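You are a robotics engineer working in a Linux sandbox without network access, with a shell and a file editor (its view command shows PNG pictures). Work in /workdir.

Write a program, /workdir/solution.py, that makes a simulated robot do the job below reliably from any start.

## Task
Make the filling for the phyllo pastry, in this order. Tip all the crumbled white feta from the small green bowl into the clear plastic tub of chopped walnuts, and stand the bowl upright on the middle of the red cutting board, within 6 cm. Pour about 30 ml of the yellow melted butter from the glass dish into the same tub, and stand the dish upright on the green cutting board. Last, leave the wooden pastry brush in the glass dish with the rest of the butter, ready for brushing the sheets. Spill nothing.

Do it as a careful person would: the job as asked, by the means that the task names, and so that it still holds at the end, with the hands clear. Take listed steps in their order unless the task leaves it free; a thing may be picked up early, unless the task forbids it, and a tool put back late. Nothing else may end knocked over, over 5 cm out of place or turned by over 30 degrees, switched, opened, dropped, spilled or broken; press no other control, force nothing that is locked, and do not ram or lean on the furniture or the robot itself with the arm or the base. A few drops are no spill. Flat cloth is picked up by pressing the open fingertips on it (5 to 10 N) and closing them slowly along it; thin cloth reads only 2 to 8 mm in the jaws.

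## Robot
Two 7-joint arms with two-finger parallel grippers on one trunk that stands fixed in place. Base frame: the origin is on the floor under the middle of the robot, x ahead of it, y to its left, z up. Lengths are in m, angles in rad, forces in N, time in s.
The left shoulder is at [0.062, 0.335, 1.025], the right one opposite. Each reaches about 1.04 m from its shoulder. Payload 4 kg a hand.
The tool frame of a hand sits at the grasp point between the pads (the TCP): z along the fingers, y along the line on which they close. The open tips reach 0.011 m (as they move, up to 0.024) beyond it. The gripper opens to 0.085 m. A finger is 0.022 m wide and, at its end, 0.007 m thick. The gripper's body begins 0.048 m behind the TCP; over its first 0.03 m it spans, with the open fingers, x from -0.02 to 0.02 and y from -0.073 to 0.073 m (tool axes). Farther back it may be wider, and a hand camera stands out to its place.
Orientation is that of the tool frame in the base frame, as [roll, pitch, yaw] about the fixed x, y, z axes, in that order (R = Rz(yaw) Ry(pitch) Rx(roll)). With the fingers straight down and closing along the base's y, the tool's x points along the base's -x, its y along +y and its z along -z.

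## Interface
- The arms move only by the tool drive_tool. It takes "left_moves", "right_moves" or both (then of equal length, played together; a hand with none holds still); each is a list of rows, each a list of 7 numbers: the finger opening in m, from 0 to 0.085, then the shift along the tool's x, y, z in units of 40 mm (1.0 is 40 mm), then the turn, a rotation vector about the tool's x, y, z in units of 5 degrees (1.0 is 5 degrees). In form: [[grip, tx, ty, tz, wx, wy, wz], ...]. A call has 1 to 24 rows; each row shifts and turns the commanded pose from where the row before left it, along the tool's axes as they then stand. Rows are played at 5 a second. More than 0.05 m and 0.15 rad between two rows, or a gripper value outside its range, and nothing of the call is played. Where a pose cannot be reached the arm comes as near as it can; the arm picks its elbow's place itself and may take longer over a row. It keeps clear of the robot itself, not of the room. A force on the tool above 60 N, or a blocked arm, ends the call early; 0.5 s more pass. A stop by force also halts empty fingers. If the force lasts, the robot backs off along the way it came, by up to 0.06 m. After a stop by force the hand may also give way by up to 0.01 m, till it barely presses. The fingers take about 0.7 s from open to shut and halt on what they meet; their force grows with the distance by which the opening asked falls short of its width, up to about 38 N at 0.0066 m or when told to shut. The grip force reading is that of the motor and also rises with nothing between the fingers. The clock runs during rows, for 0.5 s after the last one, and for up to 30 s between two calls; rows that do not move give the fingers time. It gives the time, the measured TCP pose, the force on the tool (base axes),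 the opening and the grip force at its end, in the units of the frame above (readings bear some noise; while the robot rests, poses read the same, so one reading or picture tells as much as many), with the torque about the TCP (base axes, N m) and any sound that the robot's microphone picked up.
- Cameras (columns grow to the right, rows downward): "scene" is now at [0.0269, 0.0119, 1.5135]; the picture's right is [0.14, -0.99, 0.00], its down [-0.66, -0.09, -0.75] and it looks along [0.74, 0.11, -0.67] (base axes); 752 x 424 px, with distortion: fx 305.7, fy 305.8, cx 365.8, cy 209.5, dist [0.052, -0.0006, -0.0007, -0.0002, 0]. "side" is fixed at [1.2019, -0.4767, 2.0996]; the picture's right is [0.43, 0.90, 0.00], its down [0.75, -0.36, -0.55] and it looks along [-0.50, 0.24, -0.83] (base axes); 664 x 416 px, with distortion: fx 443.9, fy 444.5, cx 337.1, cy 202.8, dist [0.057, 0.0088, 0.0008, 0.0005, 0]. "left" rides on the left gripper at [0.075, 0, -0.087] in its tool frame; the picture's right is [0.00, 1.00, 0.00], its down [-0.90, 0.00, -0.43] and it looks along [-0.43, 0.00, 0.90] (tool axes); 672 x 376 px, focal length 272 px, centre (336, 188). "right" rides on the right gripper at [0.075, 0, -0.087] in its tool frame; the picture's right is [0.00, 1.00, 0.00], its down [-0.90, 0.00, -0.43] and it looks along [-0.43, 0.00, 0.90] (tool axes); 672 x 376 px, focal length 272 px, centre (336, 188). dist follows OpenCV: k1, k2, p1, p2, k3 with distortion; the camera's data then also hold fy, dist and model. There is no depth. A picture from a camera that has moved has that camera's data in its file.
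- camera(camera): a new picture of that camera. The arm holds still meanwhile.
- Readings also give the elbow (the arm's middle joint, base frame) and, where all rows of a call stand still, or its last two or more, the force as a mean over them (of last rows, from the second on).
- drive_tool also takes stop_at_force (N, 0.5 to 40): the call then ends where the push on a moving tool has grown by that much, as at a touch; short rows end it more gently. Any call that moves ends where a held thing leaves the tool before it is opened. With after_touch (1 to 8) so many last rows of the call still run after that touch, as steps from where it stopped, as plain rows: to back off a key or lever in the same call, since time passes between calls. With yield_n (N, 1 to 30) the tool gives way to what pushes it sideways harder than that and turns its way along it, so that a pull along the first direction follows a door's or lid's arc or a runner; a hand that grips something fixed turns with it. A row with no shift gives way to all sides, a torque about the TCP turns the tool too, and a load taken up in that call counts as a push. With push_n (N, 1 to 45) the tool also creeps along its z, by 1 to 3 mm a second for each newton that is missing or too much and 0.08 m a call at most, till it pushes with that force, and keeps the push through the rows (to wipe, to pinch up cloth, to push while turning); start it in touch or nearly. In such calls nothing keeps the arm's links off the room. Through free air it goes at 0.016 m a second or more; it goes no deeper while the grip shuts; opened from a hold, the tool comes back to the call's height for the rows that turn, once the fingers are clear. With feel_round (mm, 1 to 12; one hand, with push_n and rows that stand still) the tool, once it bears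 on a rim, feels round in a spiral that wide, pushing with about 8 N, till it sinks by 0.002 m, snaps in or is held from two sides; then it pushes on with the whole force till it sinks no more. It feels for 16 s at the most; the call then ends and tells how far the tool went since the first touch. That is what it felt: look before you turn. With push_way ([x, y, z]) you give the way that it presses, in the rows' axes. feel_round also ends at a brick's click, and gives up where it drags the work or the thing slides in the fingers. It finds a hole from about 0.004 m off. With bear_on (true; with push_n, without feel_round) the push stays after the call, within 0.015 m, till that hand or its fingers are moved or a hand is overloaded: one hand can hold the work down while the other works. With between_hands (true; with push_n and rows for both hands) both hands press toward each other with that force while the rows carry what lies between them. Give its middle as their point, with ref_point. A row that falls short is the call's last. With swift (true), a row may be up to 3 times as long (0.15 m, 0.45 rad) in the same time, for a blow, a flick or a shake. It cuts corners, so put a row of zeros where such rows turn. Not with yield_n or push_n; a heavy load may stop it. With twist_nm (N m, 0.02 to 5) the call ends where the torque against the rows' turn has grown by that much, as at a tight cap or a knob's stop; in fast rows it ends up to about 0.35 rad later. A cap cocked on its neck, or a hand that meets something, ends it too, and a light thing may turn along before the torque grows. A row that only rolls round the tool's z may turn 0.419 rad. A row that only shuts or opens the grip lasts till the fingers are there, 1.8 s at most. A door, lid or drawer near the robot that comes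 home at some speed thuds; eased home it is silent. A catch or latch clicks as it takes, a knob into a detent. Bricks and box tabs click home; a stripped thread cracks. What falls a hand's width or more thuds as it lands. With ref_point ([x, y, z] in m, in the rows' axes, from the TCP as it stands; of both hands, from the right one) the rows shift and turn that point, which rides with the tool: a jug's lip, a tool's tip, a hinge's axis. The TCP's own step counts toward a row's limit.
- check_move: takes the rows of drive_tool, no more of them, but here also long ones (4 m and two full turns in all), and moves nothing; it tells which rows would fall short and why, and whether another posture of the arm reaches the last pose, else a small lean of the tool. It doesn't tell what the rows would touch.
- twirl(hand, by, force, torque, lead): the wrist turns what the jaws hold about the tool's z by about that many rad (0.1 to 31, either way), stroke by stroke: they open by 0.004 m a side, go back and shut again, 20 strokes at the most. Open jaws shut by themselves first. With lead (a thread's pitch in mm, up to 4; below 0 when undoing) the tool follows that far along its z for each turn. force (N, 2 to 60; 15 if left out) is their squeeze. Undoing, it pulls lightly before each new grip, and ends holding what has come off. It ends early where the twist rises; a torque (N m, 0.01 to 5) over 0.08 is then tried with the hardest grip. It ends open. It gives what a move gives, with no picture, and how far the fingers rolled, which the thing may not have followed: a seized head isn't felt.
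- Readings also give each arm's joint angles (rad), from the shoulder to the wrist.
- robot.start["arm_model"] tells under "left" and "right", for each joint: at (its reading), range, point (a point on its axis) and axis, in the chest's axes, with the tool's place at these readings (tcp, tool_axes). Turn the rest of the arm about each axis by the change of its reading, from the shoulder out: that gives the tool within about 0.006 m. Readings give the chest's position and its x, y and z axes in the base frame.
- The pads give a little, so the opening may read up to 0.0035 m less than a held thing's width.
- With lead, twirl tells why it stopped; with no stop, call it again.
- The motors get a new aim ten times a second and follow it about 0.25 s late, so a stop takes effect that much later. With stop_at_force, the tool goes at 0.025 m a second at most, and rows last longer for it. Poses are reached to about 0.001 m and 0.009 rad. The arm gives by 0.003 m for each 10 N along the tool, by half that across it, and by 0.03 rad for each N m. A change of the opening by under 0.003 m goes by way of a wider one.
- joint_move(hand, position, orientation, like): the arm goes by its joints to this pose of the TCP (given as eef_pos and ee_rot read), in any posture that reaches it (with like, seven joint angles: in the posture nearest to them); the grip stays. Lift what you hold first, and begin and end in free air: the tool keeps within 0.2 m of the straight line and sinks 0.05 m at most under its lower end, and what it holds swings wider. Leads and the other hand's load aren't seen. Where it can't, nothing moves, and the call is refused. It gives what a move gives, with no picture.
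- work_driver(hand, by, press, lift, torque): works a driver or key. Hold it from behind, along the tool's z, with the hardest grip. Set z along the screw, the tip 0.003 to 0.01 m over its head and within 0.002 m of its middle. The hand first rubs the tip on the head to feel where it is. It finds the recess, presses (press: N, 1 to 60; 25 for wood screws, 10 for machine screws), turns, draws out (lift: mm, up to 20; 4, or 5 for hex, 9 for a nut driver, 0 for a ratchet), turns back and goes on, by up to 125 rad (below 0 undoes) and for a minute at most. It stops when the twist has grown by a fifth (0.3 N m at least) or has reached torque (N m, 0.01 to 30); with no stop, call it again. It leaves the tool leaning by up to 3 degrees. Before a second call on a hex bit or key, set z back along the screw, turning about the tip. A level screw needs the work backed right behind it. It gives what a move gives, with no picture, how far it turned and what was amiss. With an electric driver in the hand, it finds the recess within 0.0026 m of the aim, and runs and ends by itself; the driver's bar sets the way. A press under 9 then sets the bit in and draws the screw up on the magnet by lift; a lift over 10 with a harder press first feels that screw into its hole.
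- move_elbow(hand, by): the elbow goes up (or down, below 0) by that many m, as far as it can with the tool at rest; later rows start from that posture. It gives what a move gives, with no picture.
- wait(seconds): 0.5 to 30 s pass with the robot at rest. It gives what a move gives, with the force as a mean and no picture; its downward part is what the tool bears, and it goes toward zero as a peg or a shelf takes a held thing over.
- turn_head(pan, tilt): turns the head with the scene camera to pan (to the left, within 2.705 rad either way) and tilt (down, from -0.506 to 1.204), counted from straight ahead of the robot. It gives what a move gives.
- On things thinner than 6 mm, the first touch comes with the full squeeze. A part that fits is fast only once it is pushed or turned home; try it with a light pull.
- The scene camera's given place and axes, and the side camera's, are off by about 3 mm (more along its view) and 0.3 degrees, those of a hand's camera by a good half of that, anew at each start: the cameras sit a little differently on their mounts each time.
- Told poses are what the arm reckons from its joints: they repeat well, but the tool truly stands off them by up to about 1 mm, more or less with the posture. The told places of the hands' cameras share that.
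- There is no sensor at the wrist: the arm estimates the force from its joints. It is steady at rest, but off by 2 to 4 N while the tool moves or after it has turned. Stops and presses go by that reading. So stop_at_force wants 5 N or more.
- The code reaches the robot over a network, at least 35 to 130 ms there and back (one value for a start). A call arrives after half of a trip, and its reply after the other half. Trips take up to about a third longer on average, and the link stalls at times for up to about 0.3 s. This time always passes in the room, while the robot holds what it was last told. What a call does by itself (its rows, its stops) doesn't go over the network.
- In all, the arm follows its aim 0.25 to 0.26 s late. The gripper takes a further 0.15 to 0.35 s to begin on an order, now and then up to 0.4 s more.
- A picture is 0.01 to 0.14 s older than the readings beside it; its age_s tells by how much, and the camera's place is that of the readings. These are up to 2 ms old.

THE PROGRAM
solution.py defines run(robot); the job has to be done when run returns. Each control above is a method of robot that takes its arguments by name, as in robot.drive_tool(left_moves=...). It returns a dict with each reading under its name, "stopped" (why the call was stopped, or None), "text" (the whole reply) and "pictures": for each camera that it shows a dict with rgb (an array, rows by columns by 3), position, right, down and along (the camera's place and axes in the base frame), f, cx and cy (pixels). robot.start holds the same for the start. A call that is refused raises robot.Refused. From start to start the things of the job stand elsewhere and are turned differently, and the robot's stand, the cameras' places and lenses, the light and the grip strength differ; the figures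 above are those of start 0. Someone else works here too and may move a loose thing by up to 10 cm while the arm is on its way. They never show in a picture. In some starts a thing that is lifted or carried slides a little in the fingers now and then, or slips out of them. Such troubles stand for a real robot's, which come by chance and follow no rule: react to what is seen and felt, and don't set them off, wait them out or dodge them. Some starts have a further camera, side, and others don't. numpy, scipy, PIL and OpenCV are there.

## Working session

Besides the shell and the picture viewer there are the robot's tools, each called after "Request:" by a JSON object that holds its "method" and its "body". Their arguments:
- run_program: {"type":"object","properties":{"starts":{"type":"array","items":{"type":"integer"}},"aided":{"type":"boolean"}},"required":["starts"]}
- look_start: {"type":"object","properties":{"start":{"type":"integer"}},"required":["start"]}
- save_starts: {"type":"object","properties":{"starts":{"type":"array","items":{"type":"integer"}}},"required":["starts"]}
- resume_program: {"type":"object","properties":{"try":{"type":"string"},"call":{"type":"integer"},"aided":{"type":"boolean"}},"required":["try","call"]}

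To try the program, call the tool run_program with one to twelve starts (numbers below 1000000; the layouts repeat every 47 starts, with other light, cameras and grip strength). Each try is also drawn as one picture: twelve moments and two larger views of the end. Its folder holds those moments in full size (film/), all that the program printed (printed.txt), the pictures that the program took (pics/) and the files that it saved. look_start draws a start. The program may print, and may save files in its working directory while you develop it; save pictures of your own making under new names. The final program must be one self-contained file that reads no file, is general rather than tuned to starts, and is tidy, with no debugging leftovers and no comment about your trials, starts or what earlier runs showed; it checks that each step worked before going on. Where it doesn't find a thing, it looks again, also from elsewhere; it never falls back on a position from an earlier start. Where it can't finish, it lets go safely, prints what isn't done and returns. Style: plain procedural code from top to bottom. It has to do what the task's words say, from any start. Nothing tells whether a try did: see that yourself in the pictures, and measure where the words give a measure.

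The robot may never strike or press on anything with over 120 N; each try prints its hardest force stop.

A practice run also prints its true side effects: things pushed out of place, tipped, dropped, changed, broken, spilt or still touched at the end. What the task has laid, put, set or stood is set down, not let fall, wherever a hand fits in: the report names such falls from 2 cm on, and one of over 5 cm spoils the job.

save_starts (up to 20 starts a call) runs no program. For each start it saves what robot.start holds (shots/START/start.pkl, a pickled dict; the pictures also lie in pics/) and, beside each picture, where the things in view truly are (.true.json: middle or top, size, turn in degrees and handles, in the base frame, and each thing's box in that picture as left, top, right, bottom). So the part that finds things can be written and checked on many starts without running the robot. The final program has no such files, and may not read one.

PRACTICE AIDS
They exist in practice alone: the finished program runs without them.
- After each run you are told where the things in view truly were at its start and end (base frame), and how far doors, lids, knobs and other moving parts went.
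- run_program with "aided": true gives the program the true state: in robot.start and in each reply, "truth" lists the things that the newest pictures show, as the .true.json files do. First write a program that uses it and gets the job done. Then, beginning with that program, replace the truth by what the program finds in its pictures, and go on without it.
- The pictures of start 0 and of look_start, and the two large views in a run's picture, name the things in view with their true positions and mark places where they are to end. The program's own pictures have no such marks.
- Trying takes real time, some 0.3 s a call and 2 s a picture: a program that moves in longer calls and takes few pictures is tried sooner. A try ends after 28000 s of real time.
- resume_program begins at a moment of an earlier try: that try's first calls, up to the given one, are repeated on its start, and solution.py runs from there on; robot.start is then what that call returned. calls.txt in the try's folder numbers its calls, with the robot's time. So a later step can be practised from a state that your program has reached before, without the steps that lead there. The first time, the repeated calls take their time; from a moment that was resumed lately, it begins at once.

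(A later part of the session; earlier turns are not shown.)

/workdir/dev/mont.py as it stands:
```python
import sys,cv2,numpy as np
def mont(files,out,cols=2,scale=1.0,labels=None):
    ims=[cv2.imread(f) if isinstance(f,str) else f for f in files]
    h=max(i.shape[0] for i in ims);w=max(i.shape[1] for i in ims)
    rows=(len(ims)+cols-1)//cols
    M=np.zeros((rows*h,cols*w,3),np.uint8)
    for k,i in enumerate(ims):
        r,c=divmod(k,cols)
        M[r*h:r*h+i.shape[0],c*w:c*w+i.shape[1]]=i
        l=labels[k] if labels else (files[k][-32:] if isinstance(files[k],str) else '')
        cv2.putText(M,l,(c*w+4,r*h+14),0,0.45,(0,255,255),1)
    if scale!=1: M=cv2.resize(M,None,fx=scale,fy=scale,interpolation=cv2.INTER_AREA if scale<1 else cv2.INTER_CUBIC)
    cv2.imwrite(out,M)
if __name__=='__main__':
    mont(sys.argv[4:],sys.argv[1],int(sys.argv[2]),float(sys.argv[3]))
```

View /workdir/dev/m1.png

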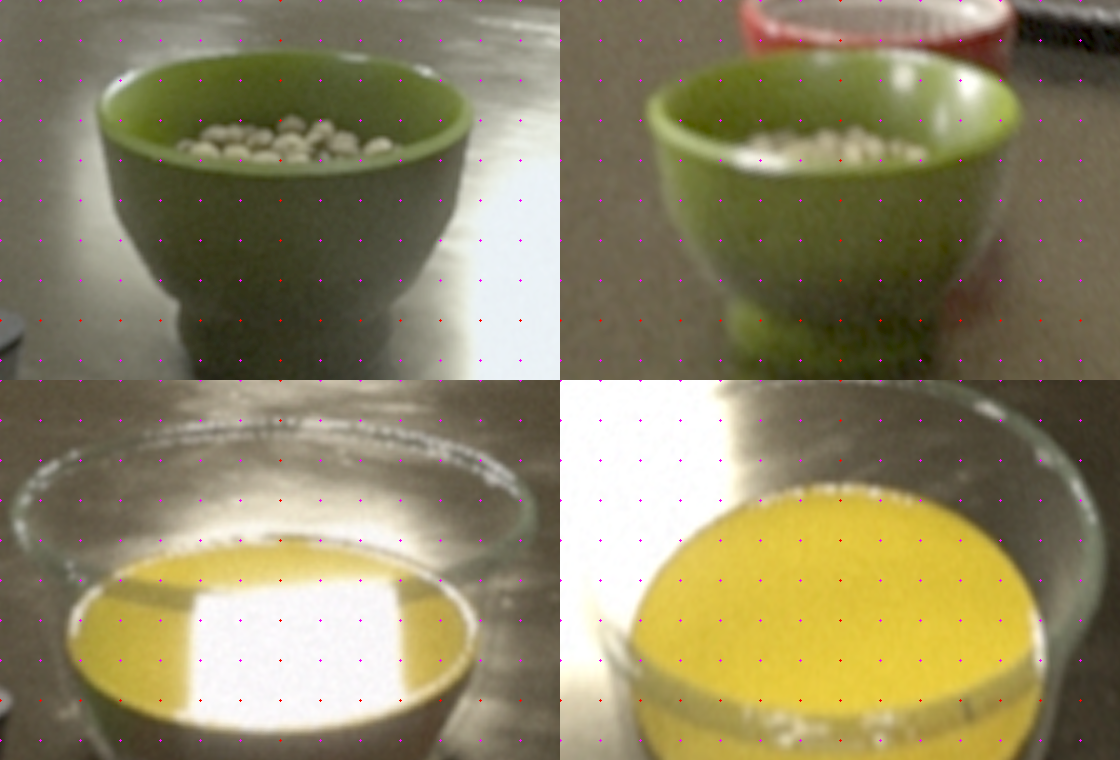

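View /workdir/dev/m2.png

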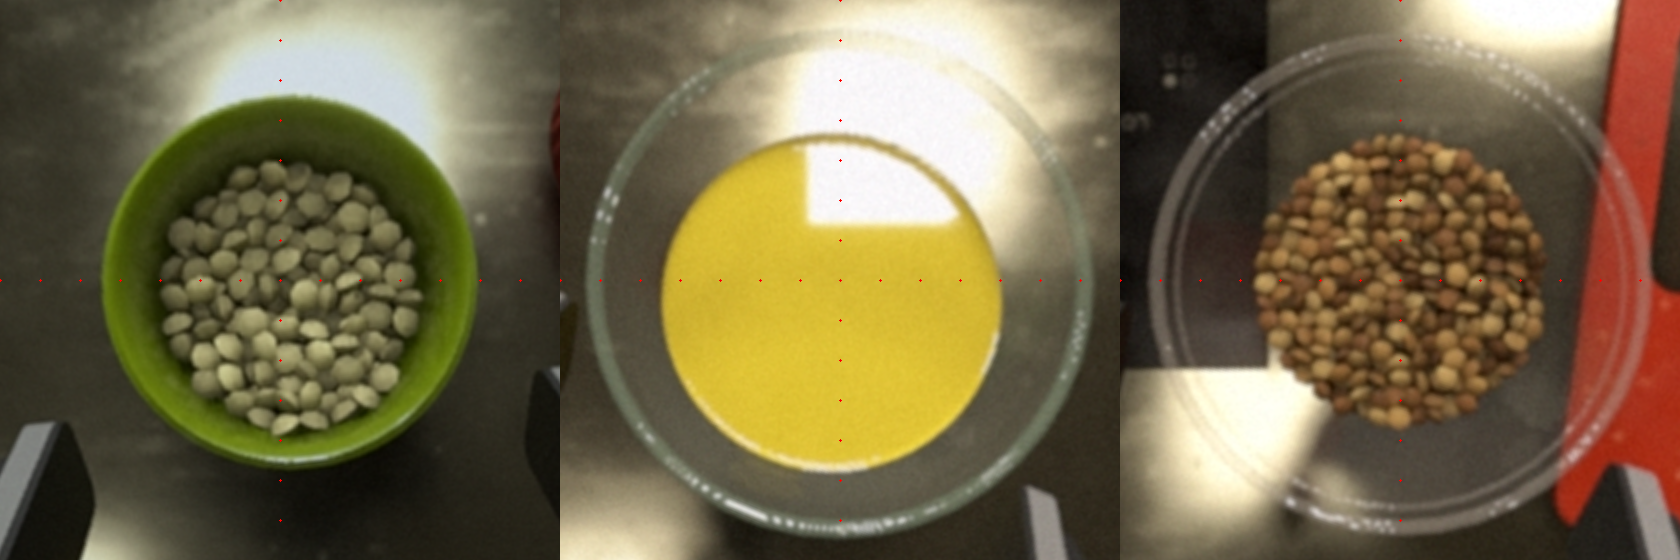

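```bash
cd /workdir && cat > dev/lib1.py <<'E'
import numpy as np, cv2, pickle, itertools
from scipy.spatial.transform import Rotation
np.set_printoptions(precision=4, suppress=True, linewidth=160)
DEG = np.pi/180
UP = np.array([0, 0, 1.0])
COUNTER = 0.94
S = {}
def unit(v):
    v = np.asarray(v, float); return v/np.linalg.norm(v, axis=-1, keepdims=True)
def turn(v): return Rotation.from_rotvec(v).as_matrix()
def heading(a): return np.array([np.cos(a), np.sin(a), 0.0])
def frame(p=(0,0,0), R=np.eye(3)):
    T = np.eye(4); T[:3,:3] = R; T[:3,3] = p; return T
def yawed(a): return frame(R=turn([0,0,a]))
def pitched(a): return frame(R=turn([0,a,0]))
def raised(T, h): return frame(UP*h) @ T
inv = np.linalg.inv
def note(r):
    S['last'] = r
    if 'truth' in r: S['truth'].update({x['name']: x for x in r['truth']})
    return r
def init(robot):
    S['robot'] = robot; S['truth'] = {}
    note(robot.start)
    if 'left_eef_pos' not in robot.start: note(robot.wait(seconds=0.5))
    r = S['last']
    S['grip'] = {h: (0.0 if r[h+'_finger_force']>10 else min(0.085,r[h+'_gripper_width'])) for h in ('left','right')}
def tool(h):
    r = S['last']
    return frame(r[h+'_eef_pos'], Rotation.from_euler('xyz', r[h+'_ee_rot']).as_matrix())
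def aim(az, pitch, roll=0):
    z = np.cos(pitch)*heading(az) - np.sin(pitch)*UP
    y = heading(az-np.pi/2)
    return np.column_stack([np.cross(y, z), y, z]) @ turn([0, 0, roll])
def step_between(A, B):
    D = inv(A) @ B
    return D[:3,3], Rotation.from_matrix(D[:3,:3]).as_rotvec()
def blend(A, B, f):
    s, w = step_between(A, B)
    return A @ frame(s*f, turn(w*f))
def rows_along(poses, g):
    rows = []
    for A, B in zip(poses, poses[1:]):
        s, w = step_between(A, B)
        rows.append([float(x) for x in (g, *(s/0.04), *(w/(5*DEG)))])
    return rows
def move(h, way, speed=0.2, spin=0.6, g=None, quiet=False, **kw):
    if g is not None: S['grip'][h] = g
    way = [tool(h)] + list(way)
    cost = [0]
    for A, B in zip(way, way[1:]):
        s, w = step_between(A, B)
        cost.append(cost[-1] + 5*max(np.linalg.norm(s)/speed, np.linalg.norm(w)/spin, 1e-6))
    calls = int(np.ceil(cost[-1]/21))
    part = cost[-1]/calls
    n = int(np.ceil(min(part+3, 4*np.sqrt(part))))
    pace = np.minimum(4, np.minimum(np.arange(n)+1, n-np.arange(n)))
    for k in range(calls):
        at = np.interp(part*(k+np.cumsum(pace)/pace.sum()), cost, np.arange(len(way)))
        poses = [tool(h)]
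        for a in at:
            i = min(int(a), len(way)-2)
            poses.append(blend(way[i], way[i+1], a-i))
        r = note(S['robot'].drive_tool(**{h+'_moves': rows_along(poses, S['grip'][h])}, **kw))
        extra = [k for k in r if k not in KNOWN and not k.startswith(('left_','right_')) and 'joints allow' not in k]
        if extra: print('EXTRA', {k: r[k] for k in extra})
        if r['stopped']:
            print('STOPPED', r['stopped']); break
    s, w = step_between(way[-1], tool(h))
    if not quiet: print('go', h, 't', r['time_s'], r[h+'_eef_pos'], 'err %.1f %.2f' % (np.linalg.norm(s)*1000, np.linalg.norm(w)/DEG), 'q', np.round(r[h+'_joint angles'],1), 'F', r[h+'_contact_force'], 'w', r[h+'_gripper_width'])
    return r
KNOWN = {'stopped','text','time_s','chest position','chest axes','head pan, tilt','truth','pictures'}
def grip(h, g, n=1):
    S['grip'][h] = g
    r = note(S['robot'].drive_tool(**{h+'_moves': [[g,0,0,0,0,0,0]]*n}))
    print('grip', h, r['time_s'], r[h+'_gripper_width'], r[h+'_finger_force'], r[h+'_contact_force'], r['stopped'])
    return r
def cam(c, *names):
    r = S['robot'].camera(camera=c)
    if 'truth' in r: S['truth'].update({x['name']: x for x in r['truth']})
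    for n in names: print('   true', {k: v for k, v in S['truth'][n].items() if k not in ('size', 'box')})
    return r['pictures'][c]
def jump(h, T, like=None):
    kw = {'like': like} if like else {}
    r = note(S['robot'].joint_move(hand=h, position=T[:3,3].tolist(), orientation=Rotation.from_matrix(T[:3,:3]).as_euler('xyz').tolist(), **kw))
    print('jump', h, r['time_s'], np.round(r[h+'_joint angles'],2), r['stopped'])
def in_reach(h, way):
    r = S['robot'].check_move(**{h+'_moves': rows_along([tool(h)]+list(way), S['grip'][h])})
    if 'every row is in reach' not in r['text']: print('CHECK', r['text'])
    return 'every row is in reach' in r['text']
CAM = np.array([0.075, 0, -0.087]); LOOK = unit([-0.43, 0, 0.903])
def view(target, az, pitch, dist, roll=0):
    R = aim(az, pitch, roll)
    return frame(np.asarray(target) - R@LOOK*dist - R@CAM, R)
SH = {'left': np.array([0.06, 0.33, 1.025]), 'right': np.array([0.06, -0.33, 1.025])}
SIDE = {'left': 1, 'right': -1}
def azim(h, p): return np.arctan2(p[1]-SH[h][1], p[0]-SH[h][0])
def home(h): return frame([0.36, SIDE[h]*0.66, 1.25], aim(SIDE[h]*0.83, 65*DEG))
BOWL = dict(name='pinch bowl', radius=0.046, wall=0.004, height=0.057, lean=10*DEG, depth=0.019, profile=[(0.046,0),(0.042,-0.027),(0.026,-0.057)])
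DISH = dict(name='butter dish', radius=0.0615, wall=0.004, height=0.056, lean=15*DEG, depth=0.023, profile=[(0.0625,0),(0.053,-0.036),(0.046,-0.056)])
def pinch(v, side, pitch, depth=None):
    """tool pose in the vessel's frame (origin: middle of the rim; the fingers are on the -x side)"""
    h = depth or v['depth']
    out = np.array([-1.0, 0, 0]); t = np.array([0, side, 0.0])
    w = np.cos(v['lean'])*UP + np.sin(v['lean'])*out
    z = np.cos(pitch)*t - np.sin(pitch)*w; x = np.sin(pitch)*t + np.cos(pitch)*w
    back = min(h/np.tan(pitch), 0.0375*np.cos(pitch)); front = min(h*np.tan(pitch), 0.022*np.sin(pitch))
    sag = (back+front)**2/8/v['radius']
    corner = out*(v['radius']-v['wall']/2-sag/2) - h*w + t*(back-front)/2
    return frame(corner - 0.024*z + 0.011*x, np.column_stack([x, np.cross(z, x), z]))
def tipped(v, tub, way, lip, tilt, short):
    """vessel pose with the lip over the tub"""
    pr = np.array(v['profile'])
    low = ((v['radius']-pr[:,0])*np.sin(tilt) + pr[:,1]*np.cos(tilt)).min()
    return frame(tub + UP*(0.012-low)) @ yawed(way) @ frame([-short,0,0]) @ pitched(tilt) @ frame([-v['radius'],0,0]) @ yawed(-lip)
E
cat > dev/e2.py <<'E'
def run(robot):
    init(robot)
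    T = S['truth']
    rim = lambda n: np.array([*T[n]['centre'][:2], T[n]['foot_top_z'][1]])
    for h in SH: jump(h, home(h), [0,0.3,0,1.2,0,1.3,0])
    cam('scene')
    h = 'right'; v = BOWL; n = v['name']
    c = rim(n); tub = rim('deli tub')
    side = -1
    G = pinch(v, side, 40*DEG)
    yaw = azim(h, c) - side*(90+15)*DEG
    V = frame(c) @ yawed(yaw)
    g = V @ G
    up = V[:3,:3] @ np.array([-np.sin(v['lean']), 0, np.cos(v['lean'])])
    move('left', [view(tub+UP*0.03, -70*DEG, 20*DEG, 0.36)])
    move(h, [raised(g, 0.1), frame(up*0.045) @ g], g=0.026); cam(h, n)
    move(h, [g], speed=0.05); cam(h, n)
    grip(h, 0); cam(h, n)
    move(h, [raised(g, 0.02)], speed=0.05); cam(h, n)
    move(h, [raised(g, 0.11)], speed=0.1); cam(h, n)
    lip = side*35*DEG
    way = azim(h, tub) - side*90*DEG
    P = lambda a: tipped(v, tub, way, lip, a*DEG, 0.02) @ G
    in_reach(h, [P(a) for a in range(0, 131, 10)])
    move(h, [raised(P(0), 0.01), P(0), P(20), P(40)], speed=0.15); cam(h, n); cam('left'); cam('scene')
    for a in (60, 80, 100, 120, 135):
        move(h, [P(a-10), P(a)], spin=0.2); cam(h, n); cam('left')
    move(h, [P(a) for a in range(120, -1, -20)]); cam(h, n); cam('left')
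E
cat dev/lib1.py dev/e2.py > solution.py
```

```text
(no output)
```

Request:
{"method": "run_program", "body": {"starts": [0], "aided": true}}

```text
start 0: the program crashed; ended at 16 s after 4 calls; force stops 0; side effects: none; picture: runs/004_start0/film.png
truly, at the start (base frame, m): pinch bowl middle [0.881, -0.338, 0.968], turned -135.0 degrees; deli tub middle [0.602, 0.054, 0.982], turned 90.0 degrees; red cutting board top [0.624, -0.239, 0.952], turned 82.0 degrees; butter dish middle [0.994, 0.004, 0.968], turned 171.0 degrees; green cutting board top [0.753, 0.415, 0.956], turned 90.0 degrees; pastry brush middle [0.675, -0.188, 0.957], turned -20.0 degrees
truly, at the end (base frame, m): pinch bowl middle [0.881, -0.338, 0.968], turned -135.0 degrees; deli tub middle [0.602, 0.054, 0.982], turned 90.0 degrees; red cutting board top [0.624, -0.239, 0.952], turned 82.0 degrees; butter dish middle [0.994, 0.004, 0.968], turned 171.0 degrees; green cutting board top [0.753, 0.415, 0.956], turned 90.0 degrees; pastry brush middle [0.675, -0.188, 0.957], turned -20.0 degrees; plastic wrapper middle [0.662, 0.795, 0.951], its own corners [[0.768, 0.741, 0.945], [0.793, 0.851, 0.944], [0.552, 0.861, 0.94], [0.54, 0.726, 0.94]], 70% lying open
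jump left 8.0 [-0.42  0.02  0.44  1.29 -0.02  1.4   0.03] None
jump right 15.4 [-0.51  0.02  0.34  1.27 -0.01  1.41  0.02] None
Traceback (most recent call last):
  File "solution.py", line 130, in run
    move('left', [view(tub+UP*0.03, -70*DEG, 20*DEG, 0.36)])
    ~~~~^^^^^^^^^^^^^^^^^^^^^^^^^^^^^^^^^^^^^^^^^^^^^^^^^^^^
  File "solution.py", line 64, in move
    r = note(S['robot'].drive_tool(**{h+'_moves': rows_along(poses, S['grip'][h])}, **kw))
             ~~~~~~~~~~~~~~~~~~~~~^^^^^^^^^^^^^^^^^^^^^^^^^^^^^^^^^^^^^^^^^^^^^^^^^^^^^^^
Refused: row 4 steps farther than a row can; nothing moved
```

```bash
cd /workdir && sed -i 's/n = int(np.ceil(min(part+3, 4\*np.sqrt(part))))/n = int(np.ceil(part+3))/' dev/lib1.py && cat dev/lib1.py dev/e2.py > solution.py
```

```text
(no output)
```

Request:
{"method": "run_program", "body": {"starts": [0], "aided": true}}

```text
start 0: the program ran to its end; ended at 60 s after 37 calls; force stops 0; side effects: cheese bowl is still touched; picture: runs/005_start0/film.png
truly, at the start (base frame, m): pinch bowl middle [0.881, -0.338, 0.968], turned -135.0 degrees; deli tub middle [0.602, 0.054, 0.982], turned 90.0 degrees; red cutting board top [0.624, -0.239, 0.952], turned 82.0 degrees; butter dish middle [0.994, 0.004, 0.968], turned 171.0 degrees; green cutting board top [0.753, 0.415, 0.956], turned 90.0 degrees; pastry brush middle [0.675, -0.188, 0.957], turned -20.0 degrees
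truly, at the end (base frame, m): pinch bowl middle [0.64, 0.001, 1.066], turned -80.0 degrees; deli tub middle [0.602, 0.054, 0.982], turned 90.0 degrees; red cutting board top [0.624, -0.239, 0.952], turned 82.0 degrees; butter dish middle [0.994, 0.004, 0.968], turned 171.0 degrees; green cutting board top [0.753, 0.415, 0.956], turned 90.0 degrees; pastry brush middle [0.675, -0.188, 0.957], turned -20.0 degrees; rear right hob knob middle [0.679, 0.183, 0.956], turned to 0.0 degrees (shut 0.0, open 240.0); cutting board middle [0.624, -0.219, 0.946], turned 82.0 degrees; rear left hob knob middle [0.764, 0.184, 0.956], turned to 0.0 degrees (shut 0.0, open 240.0); front left hob knob middle [0.895, 0.183, 0.956], turned to 0.0 degrees (shut 0.0, open 240.0); front right hob knob middle [0.974, 0.182, 0.956], turned to 0.0 degrees (shut 0.0, open 240.0); cutting board middle [0.753, 0.427, 0.95], turned 91.0 degrees
truly, parts that move: rear right hob knob turns from 0 (shut) to 240 (open) degrees: 0 at the start, 0 to 0 on the way, 0 at the end; rear left hob knob turns from 0 (shut) to 240 (open) degrees: 0 at the start, 0 to 0 on the way, 0 at the end; front left hob knob turns from 0 (shut) to 240 (open) degrees: 0 at the start, 0 to 0 on the way, 0 at the end; cutlery drawer slides from 0 (shut) to 320 (open) mm: 0 at the start, 0 to 0 on the way, 0 at the end; front right hob knob turns from 0 (shut) to 240 (open) degrees: 0 at the start, 0 to 0 on the way, 0 at the end
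 0.36 q [-0.3  0.9 -0.2  1.  -0.7  0.6  0.8] F [1.1, 0.4, -0.1] w 0.0256
   true {'name': 'pinch bowl', 'centre': [0.881, -0.338, 0.968], 'yaw': -135.0, 'tilt': 0, 'foot_top_z': [0.94, 0.997]}
grip right 28.5 0.0076 37.6 [0.9, 2.2, 0.2] None
   true {'name': 'pinch bowl', 'centre': [0.882, -0.339, 0.969], 'yaw': -136.0, 'tilt': 1, 'foot_top_z': [0.939, 0.999]}
go right t 30.5 [0.8848, -0.3807, 1.0218] err 0.7 0.31 q [-0.3  0.9 -0.1  1.  -0.6  0.7  0.8] F [0.7, 1.0, -1.6] w 0.0076
   true {'name': 'pinch bowl', 'centre': [0.881, -0.338, 0.989], 'yaw': -135.0, 'tilt': 1, 'foot_top_z': [0.96, 1.019]}
go right t 32.8 [0.8842, -0.3826, 1.111] err 1.6 0.44 q [-0.3  0.8 -0.   0.8 -0.6  0.9  0.6] F [0.2, 1.2, -1.5] w 0.0076
   true {'name': 'pinch bowl', 'centre': [0.881, -0.339, 1.079], 'yaw': -135.0, 'tilt': 1, 'foot_top_z': [1.049, 1.109]}
go right t 38.5 [0.6657, -0.0017, 1.1267] err 1.7 0.18 q [ 0.4  0.5 -0.1  1.1 -0.   0.9  0.9] F [0.6, 0.0, -1.5] w 0.0076
   true {'name': 'pinch bowl', 'centre': [0.645, -0.005, 1.077], 'yaw': -86.0, 'tilt': 39, 'foot_top_z': [1.017, 1.136]}
go right t 41.9 [0.6506, 0.0171, 1.1224] err 1.2 0.24 q [0.7 0.5 0.1 1.2 0.4 0.9 0.7] F [0.4, 0.0, -0.4] w 0.0076
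   true {'name': 'pinch bowl', 'centre': [0.64, -0.001, 1.072], 'yaw': -97.0, 'tilt': 59, 'foot_top_z': [1.006, 1.139]}
go right t 45.1 [0.6348, 0.0407, 1.1213] err 0.4 0.40 q [1.  0.6 0.3 1.2 0.7 0.9 0.4] F [1.2, 0.3, 0.0] w 0.0076
   true {'name': 'pinch bowl', 'centre': [0.634, 0.01, 1.077], 'yaw': -124.0, 'tilt': 79, 'foot_top_z': [1.012, 1.142]}
go right t 48.4 [0.6181, 0.0646, 1.1199] err 0.9 0.34 q [1.2 0.7 0.4 1.3 1.  1.  0.3] F [0.8, -0.4, 0.3] w 0.0076
   true {'name': 'pinch bowl', 'centre': [0.625, 0.022, 1.086], 'yaw': -163.0, 'tilt': 98, 'foot_top_z': [1.022, 1.15]}
go right t 51.6 [0.602, 0.0867, 1.1062] err 1.3 0.13 q [1.4 0.9 0.5 1.3 1.2 1.1 0.2] F [0.1, -1.5, 0.5] w 0.0076
   true {'name': 'pinch bowl', 'centre': [0.614, 0.037, 1.088], 'yaw': 169.0, 'tilt': 118, 'foot_top_z': [1.021, 1.155]}
go right t 54.4 [0.5918, 0.1002, 1.0928] err 0.5 0.40 q [1.4 1.  0.6 1.3 1.3 1.2 0.1] F [0.3, -1.1, 0.7] w 0.0076
   true {'name': 'pinch bowl', 'centre': [0.606, 0.048, 1.088], 'yaw': 159.0, 'tilt': 134, 'foot_top_z': [1.024, 1.151]}
go right t 59.9 [0.6783, -0.0207, 1.0979] err 0.3 0.12 q [-0.1  0.7 -0.4  1.1 -0.6  1.1  1.2] F [0.1, 2.1, -0.4] w 0.0076
   true {'name': 'pinch bowl', 'centre': [0.64, 0.001, 1.066], 'yaw': -80.0, 'tilt': 2, 'foot_top_z': [1.035, 1.096]}
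```

```bash
cd /workdir; ls runs/005_start0/pics | grep png | tr '\n' ' '; head -22 runs/005_start0/printed.txt
```

```text
000_left.png 000_right.png 000_scene.png 000_side.png 005_scene.png 009_right.png 011_right.png 013_right.png 016_right.png 018_right.png 022_right.png 023_left.png 024_scene.png 026_right.png 027_left.png 030_right.png 031_left.png 033_right.png 034_left.png 037_right.png 038_left.png 040_right.png 041_left.png 044_right.png 045_left.png jump left 8.0 [-0.42  0.02  0.44  1.28 -0.02  1.41  0.02] None
jump right 15.4 [-0.5   0.02  0.35  1.27 -0.02  1.41  0.02] None
go left t 20.3 [0.5349, 0.2384, 1.211] err 0.6 0.10 q [-0.1  0.3  0.5  1.6 -1.3  1.7  2. ] F [0.4, -1.4, -1.3] w 0.0852
go right t 24.9 [0.8861, -0.3882, 1.0455] err 1.2 0.35 q [-0.3  0.9 -0.1  0.9 -0.6  0.7  0.8] F [0.1, 1.0, -0.5] w 0.0256
   true {'name': 'pinch bowl', 'centre': [0.881, -0.338, 0.968], 'yaw': -135.0, 'tilt': 0, 'foot_top_z': [0.94, 0.997]}
go right t 27.2 [0.8851, -0.3815, 1.0001] err 1.7 0.36 q [-0.3  0.9 -0.2  1.  -0.7  0.6  0.8] F [1.1, 0.4, -0.1] w 0.0256
   true {'name': 'pinch bowl', 'centre': [0.881, -0.338, 0.968], 'yaw': -135.0, 'tilt': 0, 'foot_top_z': [0.94, 0.997]}
grip right 28.5 0.0076 37.6 [0.9, 2.2, 0.2] None
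   true {'name': 'pinch bowl', 'centre': [0.882, -0.339, 0.969], 'yaw': -136.0, 'tilt': 1, 'foot_top_z': [0.939, 0.999]}
go right t 30.5 [0.8848, -0.3807, 1.0218] err 0.7 0.31 q [-0.3  0.9 -0.1  1.  -0.6  0.7  0.8] F [0.7, 1.0, -1.6] w 0.0076
   true {'name': 'pinch bowl', 'centre': [0.881, -0.338, 0.989], 'yaw': -135.0, 'tilt': 1, 'foot_top_z': [0.96, 1.019]}
go right t 32.8 [0.8842, -0.3826, 1.111] err 1.6 0.44 q [-0.3  0.8 -0.   0.8 -0.6  0.9  0.6] F [0.2, 1.2, -1.5] w 0.0076
   true {'name': 'pinch bowl', 'centre': [0.881, -0.339, 1.079], 'yaw': -135.0, 'tilt': 1, 'foot_top_z': [1.049, 1.109]}
go right t 38.5 [0.6657, -0.0017, 1.1267] err 1.7 0.18 q [ 0.4  0.5 -0.1  1.1 -0.   0.9  0.9] F [0.6, 0.0, -1.5] w 0.0076
   true {'name': 'pinch bowl', 'centre': [0.645, -0.005, 1.077], 'yaw': -86.0, 'tilt': 39, 'foot_top_z': [1.017, 1.136]}
go right t 41.9 [0.6506, 0.0171, 1.1224] err 1.2 0.24 q [0.7 0.5 0.1 1.2 0.4 0.9 0.7] F [0.4, 0.0, -0.4] w 0.0076
   true {'name': 'pinch bowl', 'centre': [0.64, -0.001, 1.072], 'yaw': -97.0, 'tilt': 59, 'foot_top_z': [1.006, 1.139]}
go right t 45.1 [0.6348, 0.0407, 1.1213] err 0.4 0.40 q [1.  0.6 0.3 1.2 0.7 0.9 0.4] F [1.2, 0.3, 0.0] w 0.0076
   true {'name': 'pinch bowl', 'centre': [0.634, 0.01, 1.077], 'yaw': -124.0, 'tilt': 79, 'foot_top_z': [1.012, 1.142]}
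go right t 48.4 [0.6181, 0.0646, 1.1199] err 0.9 0.34 q [1.2 0.7 0.4 1.3 1.  1.  0.3] F [0.8, -0.4, 0.3] w 0.0076
   true {'name': 'pinch bowl', 'centre': [0.625, 0.022, 1.086], 'yaw': -163.0, 'tilt': 98, 'foot_top_z': [1.022, 1.15]}
go right t 51.6 [0.602, 0.0867, 1.1062] err 1.3 0.13 q [1.4 0.9 0.5 1.3 1.2 1.1 0.2] F [0.1, -1.5, 0.5] w 0.0076
```

```bash
cd /workdir && P=runs/005_start0/pics; python3 dev/mont.py dev/m1.png 3 0.75 $P/005_scene.png $P/0{09,13,18,26,30,33,37,40}_right.png $P/0{31,34,45}_left.png
```

```text
(no output)
```

View /workdir/dev/m1.png

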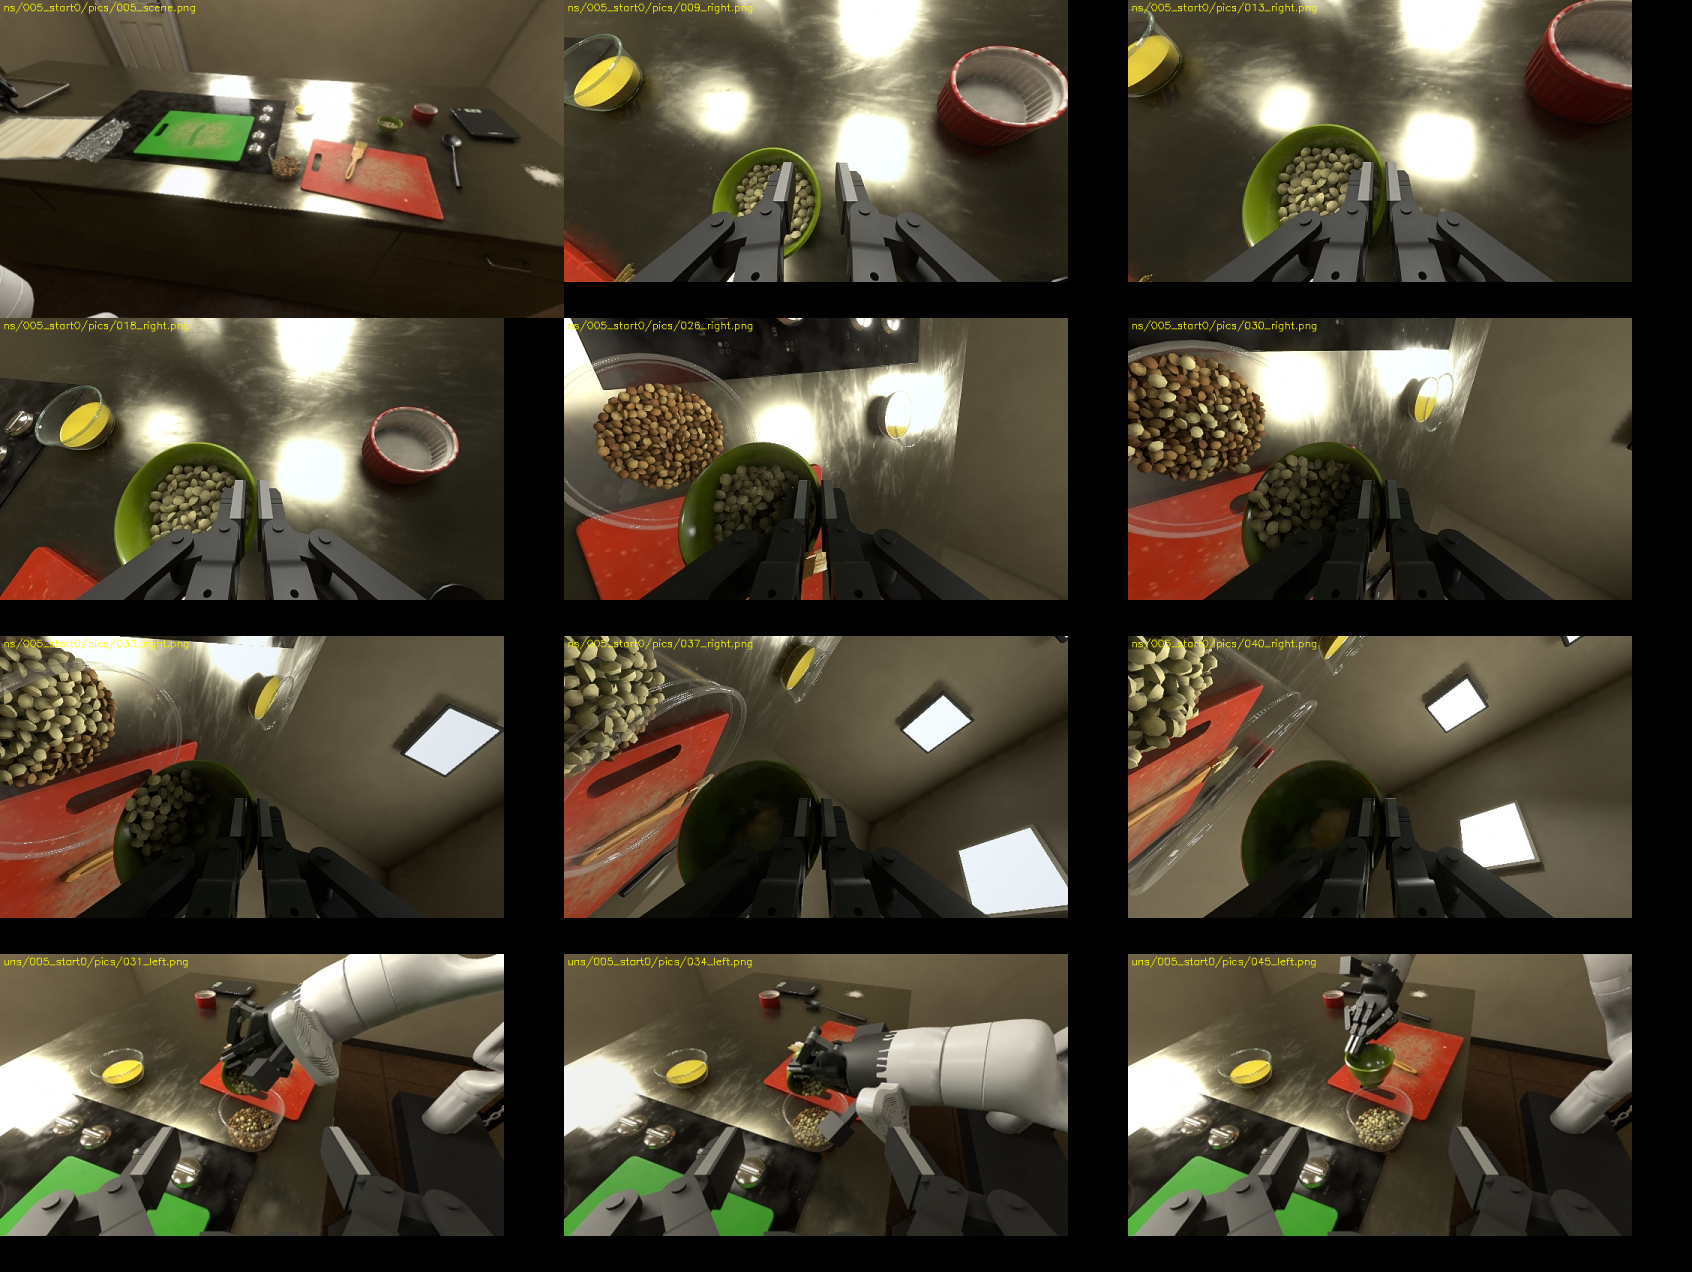

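```bash
cd /workdir && cat > dev/e3.py <<'E'
def run(robot):
    init(robot)
    T = S['truth']
    rim = lambda n: np.array([*T[n]['centre'][:2], T[n]['foot_top_z'][1]])
    for h in SH: jump(h, home(h), [0,0.3,0,1.2,0,1.3,0])
    h = 'left'; v = DISH; n = v['name']
    c = rim(n); tub = rim('deli tub')
    side = 1
    G = pinch(v, side, 30*DEG)
    yaw = azim(h, c) - side*(90+20)*DEG
    V = frame(c) @ yawed(yaw)
    g = V @ G
    up = V[:3,:3] @ np.array([-np.sin(v['lean']), 0, np.cos(v['lean'])])
    move('right', [view(tub+UP*0.03, 70*DEG, 10*DEG, 0.30)])
    in_reach(h, [raised(g, 0.1), frame(up*0.045) @ g, g])
    move(h, [view(c, azim(h, c), 25*DEG, 0.25)], g=0.026); cam(h, n)
    move(h, [frame(up*0.045) @ g], g=0.026); cam(h, n)
    move(h, [g], speed=0.05); cam(h, n)
    grip(h, 0); cam(h, n)
    move(h, [raised(g, 0.02)], speed=0.05); cam(h, n)
    move(h, [frame(-0.03*heading(azim(h,c))) @ raised(g, 0.11)], speed=0.1); cam(h, n)
    lip = side*35*DEG
    way = azim(h, tub) - side*90*DEG
    P = lambda a: tipped(v, tub, way, lip, a*DEG, 0.005) @ G
    in_reach(h, [P(a) for a in range(0, 51, 10)])
    move(h, [raised(P(0), 0.01), P(0)], speed=0.15); cam(h, n); cam('right')
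    for a in (20, 28, 32, 34, 36, 38, 40):
        move(h, [P(a)], spin=0.1); robot.wait(seconds=1.5); cam(h, n); cam('right')
    robot.wait(seconds=10); cam(h, n); cam('right')
    for a in (28, 20, 0):
        move(h, [P(a)], spin=0.2); robot.wait(seconds=1.5); cam(h, n); cam('right')
    c = np.array(T['green cutting board']['top']) + UP*v['height']
    g = frame(c) @ yawed(azim(h, c) - side*(90+20)*DEG) @ G
    move(h, [raised(g, 0.09), raised(g, 0.01)], speed=0.15); cam(h, n)
    r = move(h, [raised(g, -0.006)], speed=0.01, stop_at_force=5); cam(h, n)
    print(r['text'][:300])
    grip(h, 0.026); cam(h, n)
    move(h, [raised(g, 0.1)], speed=0.1); cam(h, n)
E
cat dev/lib1.py dev/e3.py > solution.py
```

```text
(no output)
```

Request:
{"method": "run_program", "body": {"starts": [0], "aided": true}}

```text
start 0: the program ran to its end; ended at 105 s after 71 calls; force stops 0; side effects: none; picture: runs/006_start0/film.png
truly, at the start (base frame, m): pinch bowl middle [0.881, -0.338, 0.968], turned -135.0 degrees; deli tub middle [0.602, 0.054, 0.982], turned 90.0 degrees; red cutting board top [0.624, -0.239, 0.952], turned 82.0 degrees; butter dish middle [0.994, 0.004, 0.968], turned 171.0 degrees; green cutting board top [0.753, 0.415, 0.956], turned 90.0 degrees; pastry brush middle [0.675, -0.188, 0.957], turned -20.0 degrees
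truly, at the end (base frame, m): pinch bowl middle [0.881, -0.338, 0.968], turned -135.0 degrees; deli tub middle [0.602, 0.054, 0.982], turned 90.0 degrees; red cutting board top [0.624, -0.239, 0.952], turned 82.0 degrees; butter dish middle [0.994, 0.004, 0.968], turned 171.0 degrees; green cutting board top [0.753, 0.415, 0.956], turned 90.0 degrees; pastry brush middle [0.675, -0.188, 0.957], turned -20.0 degrees; cutting board middle [0.753, 0.427, 0.95], turned 91.0 degrees; cutting board middle [0.624, -0.219, 0.946], turned 82.0 degrees; rear left hob knob middle [0.764, 0.184, 0.956], turned to 0.0 degrees (shut 0.0, open 240.0); rear right hob knob middle [0.679, 0.183, 0.956], turned to 0.0 degrees (shut 0.0, open 240.0); front left hob knob middle [0.895, 0.183, 0.956], turned to 0.0 degrees (shut 0.0, open 240.0); plastic wrapper middle [0.662, 0.795, 0.951], its own corners [[0.768, 0.741, 0.945], [0.793, 0.851, 0.944], [0.552, 0.861, 0.94], [0.54, 0.726, 0.94]], 70% lying open; front right hob knob middle [0.974, 0.182, 0.956], turned to 0.0 degrees (shut 0.0, open 240.0)
truly, parts that move: rear right hob knob turns from 0 (shut) to 240 (open) degrees: 0 at the start, 0 to 0 on the way, 0 at the end; rear left hob knob turns from 0 (shut) to 240 (open) degrees: 0 at the start, 0 to 0 on the way, 0 at the end; front left hob knob turns from 0 (shut) to 240 (open) degrees: 0 at the start, 0 to 0 on the way, 0 at the end; front right hob knob turns from 0 (shut) to 240 (open) degrees: 0 at the start, 0 to 0 on the way, 0 at the end
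': [0.94, 0.996]}
go left t 62.8 [0.6702, 0.1238, 1.1378] err 0.2 0.41 q [-0.5  0.7 -1.2  1.3  0.5  0.9  0.6] F [1.2, -2.2, -2.1] w 0.0
   true {'name': 'butter dish', 'centre': [0.994, 0.004, 0.968], 'yaw': 171.0, 'tilt': 0, 'foot_top_z': [0.94, 0.996]}
go left t 66.8 [0.6693, 0.1223, 1.1385] err 0.8 0.14 q [-0.5  0.6 -1.2  1.3  0.6  0.9  0.5] F [0.5, -1.2, -1.5] w 0.0
   true {'name': 'butter dish', 'centre': [0.994, 0.004, 0.968], 'yaw': 171.0, 'tilt': 0, 'foot_top_z': [0.94, 0.996]}
   true {'name': 'butter dish', 'centre': [0.994, 0.004, 0.968], 'yaw': 171.0, 'tilt': 0, 'foot_top_z': [0.94, 0.996]}
go left t 82.4 [0.6749, 0.133, 1.1292] err 0.3 0.26 q [-0.6  0.7 -1.3  1.3  0.4  0.9  0.6] F [0.7, -1.5, -3.1] w 0.0
   true {'name': 'butter dish', 'centre': [0.994, 0.004, 0.968], 'yaw': 171.0, 'tilt': 0, 'foot_top_z': [0.94, 0.996]}
go left t 86.7 [0.6777, 0.1385, 1.1199] err 0.1 0.35 q [-0.6  0.8 -1.4  1.3  0.4  0.8  0.6] F [0.1, -2.5, -1.1] w 0.0
   true {'name': 'butter dish', 'centre': [0.994, 0.004, 0.968], 'yaw': 171.0, 'tilt': 0, 'foot_top_z': [0.94, 0.996]}
go left t 92.1 [0.6807, 0.1446, 1.0902] err 0.6 0.30 q [-0.7  1.1 -1.5  1.3  0.3  0.8  0.7] F [0.2, -0.9, -2.2] w 0.0
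   true {'name': 'butter dish', 'centre': [0.994, 0.004, 0.968], 'yaw': 171.0, 'tilt': 0, 'foot_top_z': [0.94, 0.996]}
go left t 98.4 [0.7607, 0.4715, 1.0194] err 1.4 0.27 q [-1.1  1.  -1.1  1.5  0.3  0.2  0.4] F [0.3, -1.9, -2.7] w 0.0
   true {'name': 'butter dish', 'centre': [0.994, 0.004, 0.968], 'yaw': 171.0, 'tilt': 0, 'foot_top_z': [0.94, 0.996]}
go left t 101.3 [0.7622, 0.4714, 1.0053] err 1.1 0.30 q [-1.1  1.  -1.1  1.5  0.3  0.2  0.4] F [0.9, 0.9, -0.1] w 0.0
   true {'name': 'butter dish', 'centre': [0.994, 0.004, 0.968], 'yaw': 171.0, 'tilt': 0, 'foot_top_z': [0.94, 0.996]}
time_s: 101.3
left_eef_pos: [0.7622, 0.4714, 1.0053]
left_ee_rot: [2.644, -0.988, 0.196]
left_contact_force: [0.9, 0.9, -0.1]
left_ft_torque: [-0.05, 0.14, -0.19]
left_gripper_width: 0.0
left_finger_force: 30.2
left_joint angles: [-1.068, 1.004, -1.136, 1.536, 0.269, 0.215, 0.438]
left_elbow: [0.221
grip left 102.8 0.026 0.1 [0.4, 0.4, 0.4] None
   true {'name': 'butter dish', 'centre': [0.994, 0.004, 0.968], 'yaw': 171.0, 'tilt': 0, 'foot_top_z': [0.94, 0.996]}
go left t 105.3 [0.761, 0.4719, 1.1106] err 0.5 0.18 q [-1.1  0.9 -1.2  1.4  0.2  0.4  0.3] F [1.7, 0.7, -1.2] w 0.026
   true {'name': 'butter dish', 'centre': [0.994, 0.004, 0.968], 'yaw': 171.0, 'tilt': 0, 'foot_top_z': [0.94, 0.996]}
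```

```bash
cd /workdir; ls runs/006_start0/pics | grep png | tr '\n' ' '; head -27 runs/006_start0/printed.txt
```

```text
000_left.png 000_right.png 000_scene.png 000_side.png 010_left.png 012_left.png 014_left.png 016_left.png 019_left.png 021_left.png 025_left.png 026_right.png 030_left.png 031_right.png 035_left.png 036_right.png 040_left.png 041_right.png 044_left.png 045_right.png 049_left.png 050_right.png 054_left.png 055_right.png 058_left.png 059_right.png 062_left.png 063_right.png 066_left.png 067_right.png 071_left.png 072_right.png 076_left.png 077_right.png 080_left.png 082_left.png 084_left.png 087_left.png jump left 8.0 [-0.42  0.02  0.44  1.28 -0.02  1.41  0.02] None
jump right 15.4 [-0.61  0.02  0.24  1.27 -0.02  1.41  0.02] None
go right t 20.4 [0.5442, -0.1077, 1.1367] err 2.6 0.34 q [ 0.   0.4  0.3  2.  -1.6  1.4  2.3] F [2.0, 0.8, -0.3] w 0.0852
CHECK left hand would fall short: row 1, 2, 3 (row 1: joint 4 at its end (1 is at the shoulder); short by 0.109 m and 0.175 rad; no clear posture reaches the last pose from here)
go left t 25.9 [0.891, 0.0413, 1.0872] err 4.2 0.48 q [ 0.3  0.8 -0.1  1.1  0.5  0.1 -0.5] F [0.8, -0.9, -2.4] w 0.026
   true {'name': 'butter dish', 'centre': [0.994, 0.004, 0.968], 'yaw': 171.0, 'tilt': 0, 'foot_top_z': [0.94, 0.996]}
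EXTRA {'left hand out of reach, approached as far as the arm can': 'row 5 (row 5: joint 4 at its end (1 is at the shoulder); short by 0.027 m and 0.087 rad)'}
go left t 28.4 [0.9817, 0.0537, 1.0545] err 55.2 9.40 q [ 0.2  1.3 -1.   0.   0.5  0.9  0.5] F [-0.5, -1.6, -2.1] w 0.026
   true {'name': 'butter dish', 'centre': [0.994, 0.004, 0.968], 'yaw': 171.0, 'tilt': 0, 'foot_top_z': [0.94, 0.996]}
EXTRA {'left hand out of reach, approached as far as the arm can': 'row 2 (row 2: joint 4 at its end (1 is at the shoulder); short by 0.005 m and 0.017 rad)'}
go left t 29.5 [0.982, 0.0544, 1.0533] err 73.8 9.37 q [ 0.1  1.3 -1.   0.   0.5  0.8  0.4] F [0.9, -1.1, -2.3] w 0.026
   true {'name': 'butter dish', 'centre': [0.994, 0.004, 0.968], 'yaw': 171.0, 'tilt': 0, 'foot_top_z': [0.94, 0.996]}
grip left 30.8 0.0 30.4 [0.7, -2.0, -2.7] None
   true {'name': 'butter dish', 'centre': [0.994, 0.004, 0.968], 'yaw': 171.0, 'tilt': 0, 'foot_top_z': [0.94, 0.996]}
EXTRA {'left hand out of reach, approached as far as the arm can': 'row 2 (row 2: joint 4 at its end (1 is at the shoulder); short by 0.006 m and 0.017 rad)'}
go left t 31.9 [0.9821, 0.0542, 1.0506] err 57.4 9.07 q [ 0.1  1.3 -1.   0.1  0.5  0.8  0.4] F [0.1, -0.7, -2.1] w 0.0
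   true {'name': 'butter dish', 'centre': [0.994, 0.004, 0.968], 'yaw': 171.0, 'tilt': 0, 'foot_top_z': [0.94, 0.996]}
EXTRA {'left hand out of reach, approached as far as the arm can': 'row 1 (row 1: joint 4 at its end (1 is at the shoulder); short by 0.003 m and 0.017 rad)'}
go left t 32.9 [0.982, 0.0543, 1.0523] err 55.2 8.84 q [ 0.1  1.3 -1.   0.   0.4  0.8  0.5] F [0.5, -2.3, -2.8] w 0.0
   true {'name': 'butter dish', 'centre': [0.994, 0.004, 0.968], 'yaw': 171.0, 'tilt': 0, 'foot_top_z': [0.94, 0.996]}
go left t 36.5 [0.6798, 0.1436, 1.0923] err 2.0 0.32 q [-0.7  1.1 -1.5  1.3  0.3  0.8  0.7] F [-1.2, -1.0, -2.7] w 0.0
   true {'name': 'butter dish', 'centre': [0.994, 0.004, 0.968], 'yaw': 171.0, 'tilt': 0, 'foot_top_z': [0.94, 0.996]}
go left t 41.5 [0.678, 0.1385, 1.1187] err 1.3 0.38 q [-0.6  0.9 -1.4  1.3  0.4  0.8  0.6] F [0.2, -1.5, -3.3] w 0.0
   true {'name': 'butter dish', 'centre': [0.994, 0.004, 0.968], 'yaw': 171.0, 'tilt': 0, 'foot_top_z': [0.94, 0.996]}
go left t 46.7 [0.6746, 0.1337, 1.1284] err 0.9 0.22 q [-0.6  0.8 -1.3  1.3  0.5  0.9  0.6] F [0.5, -2.0, -1.2] w 0.0
   true {'name': 'butter dish', 'centre': [0.994, 0.004, 0.968], 'yaw': 171.0, 'tilt': 0, 'foot_top_z': [0.94, 0.996]}
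go left t 51.0 [0.6735, 0.1295, 1.1328] err 0.4 0.35 q [-0.6  0.7 -1.3  1.3  0.5  0.9  0.6] F [0.9, -1.3, -1.5] w 0.0
```

```bash
cd /workdir && cat >> dev/lib1.py <<'E'
def facing(h, c, G):
    w = G[:3,3] - 0.3095*G[:3,2]
    return frame(c) @ yawed(azim(h, c) + np.pi - np.arctan2(w[1], w[0]))
import builtins
_log = open('log.txt', 'w')
def print(*a): builtins.print(*a, file=_log, flush=True)
E
python3 - <<'E'
s=open('dev/e3.py').read()
s=s.replace("V = frame(c) @ yawed(yaw)","V = facing(h, c, G)")
s=s.replace("in_reach(h, [raised(g, 0.1), frame(up*0.045) @ g, g])","pre = g @ frame([0.02,0,-0.04])\n    if not in_reach(h, [pre, g]): return")
s=s.replace("move(h, [frame(up*0.045) @ g], g=0.026)","move(h, [pre], g=0.026)")
s=s.replace("frame(c) @ yawed(azim(h, c) - side*(90+20)*DEG) @ G","facing(h, c, G) @ G")
s=s.replace("frame(-0.03*heading","frame(-0.05*heading")
open('dev/e3.py','w').write(s)
E
cat dev/lib1.py dev/e3.py > solution.py
```

```text
(no output)
```

Request:
{"method": "run_program", "body": {"starts": [0], "aided": true}}

```text
start 0: the program ran to its end; ended at 112 s after 72 calls; force stops 0; side effects: spilled 17 ml or g; something was spilt; picture: runs/007_start0/film.png
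truly, at the start (base frame, m): pinch bowl middle [0.881, -0.338, 0.968], turned -135.0 degrees; deli tub middle [0.602, 0.054, 0.982], turned 90.0 degrees; red cutting board top [0.624, -0.239, 0.952], turned 82.0 degrees; butter dish middle [0.994, 0.004, 0.968], turned 171.0 degrees; green cutting board top [0.753, 0.415, 0.956], turned 90.0 degrees; pastry brush middle [0.675, -0.188, 0.957], turned -20.0 degrees
truly, at the end (base frame, m): pinch bowl middle [0.881, -0.338, 0.968], turned -135.0 degrees; deli tub middle [0.602, 0.054, 0.982], turned 90.0 degrees; red cutting board top [0.624, -0.239, 0.952], turned 82.0 degrees; butter dish middle [0.918, 0.094, 0.971], turned 171.0 degrees; green cutting board top [0.753, 0.415, 0.956], turned 90.0 degrees; pastry brush middle [0.675, -0.188, 0.957], turned -20.0 degrees; cutting board middle [0.753, 0.427, 0.95], turned 91.0 degrees; cutting board middle [0.624, -0.219, 0.946], turned 82.0 degrees; rear left hob knob middle [0.764, 0.184, 0.956], turned to 0.0 degrees (shut 0.0, open 240.0); rear right hob knob middle [0.679, 0.183, 0.956], turned to 0.0 degrees (shut 0.0, open 240.0); front left hob knob middle [0.895, 0.183, 0.956], turned to 0.0 degrees (shut 0.0, open 240.0); plastic wrapper middle [0.662, 0.795, 0.951], its own corners [[0.768, 0.741, 0.945], [0.793, 0.851, 0.944], [0.552, 0.861, 0.94], [0.54, 0.726, 0.94]], 70% lying open; front right hob knob middle [0.974, 0.182, 0.956], turned to 0.0 degrees (shut 0.0, open 240.0)
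truly, parts that move: rear right hob knob turns from 0 (shut) to 240 (open) degrees: 0 at the start, 0 to 0 on the way, 0 at the end; rear left hob knob turns from 0 (shut) to 240 (open) degrees: 0 at the start, 0 to 0 on the way, 0 at the end; front left hob knob turns from 0 (shut) to 240 (open) degrees: 0 at the start, 0 to 0 on the way, 0 at the end; front right hob knob turns from 0 (shut) to 240 (open) degrees: 0 at the start, 0 to 0 on the way, 0 at the end
```

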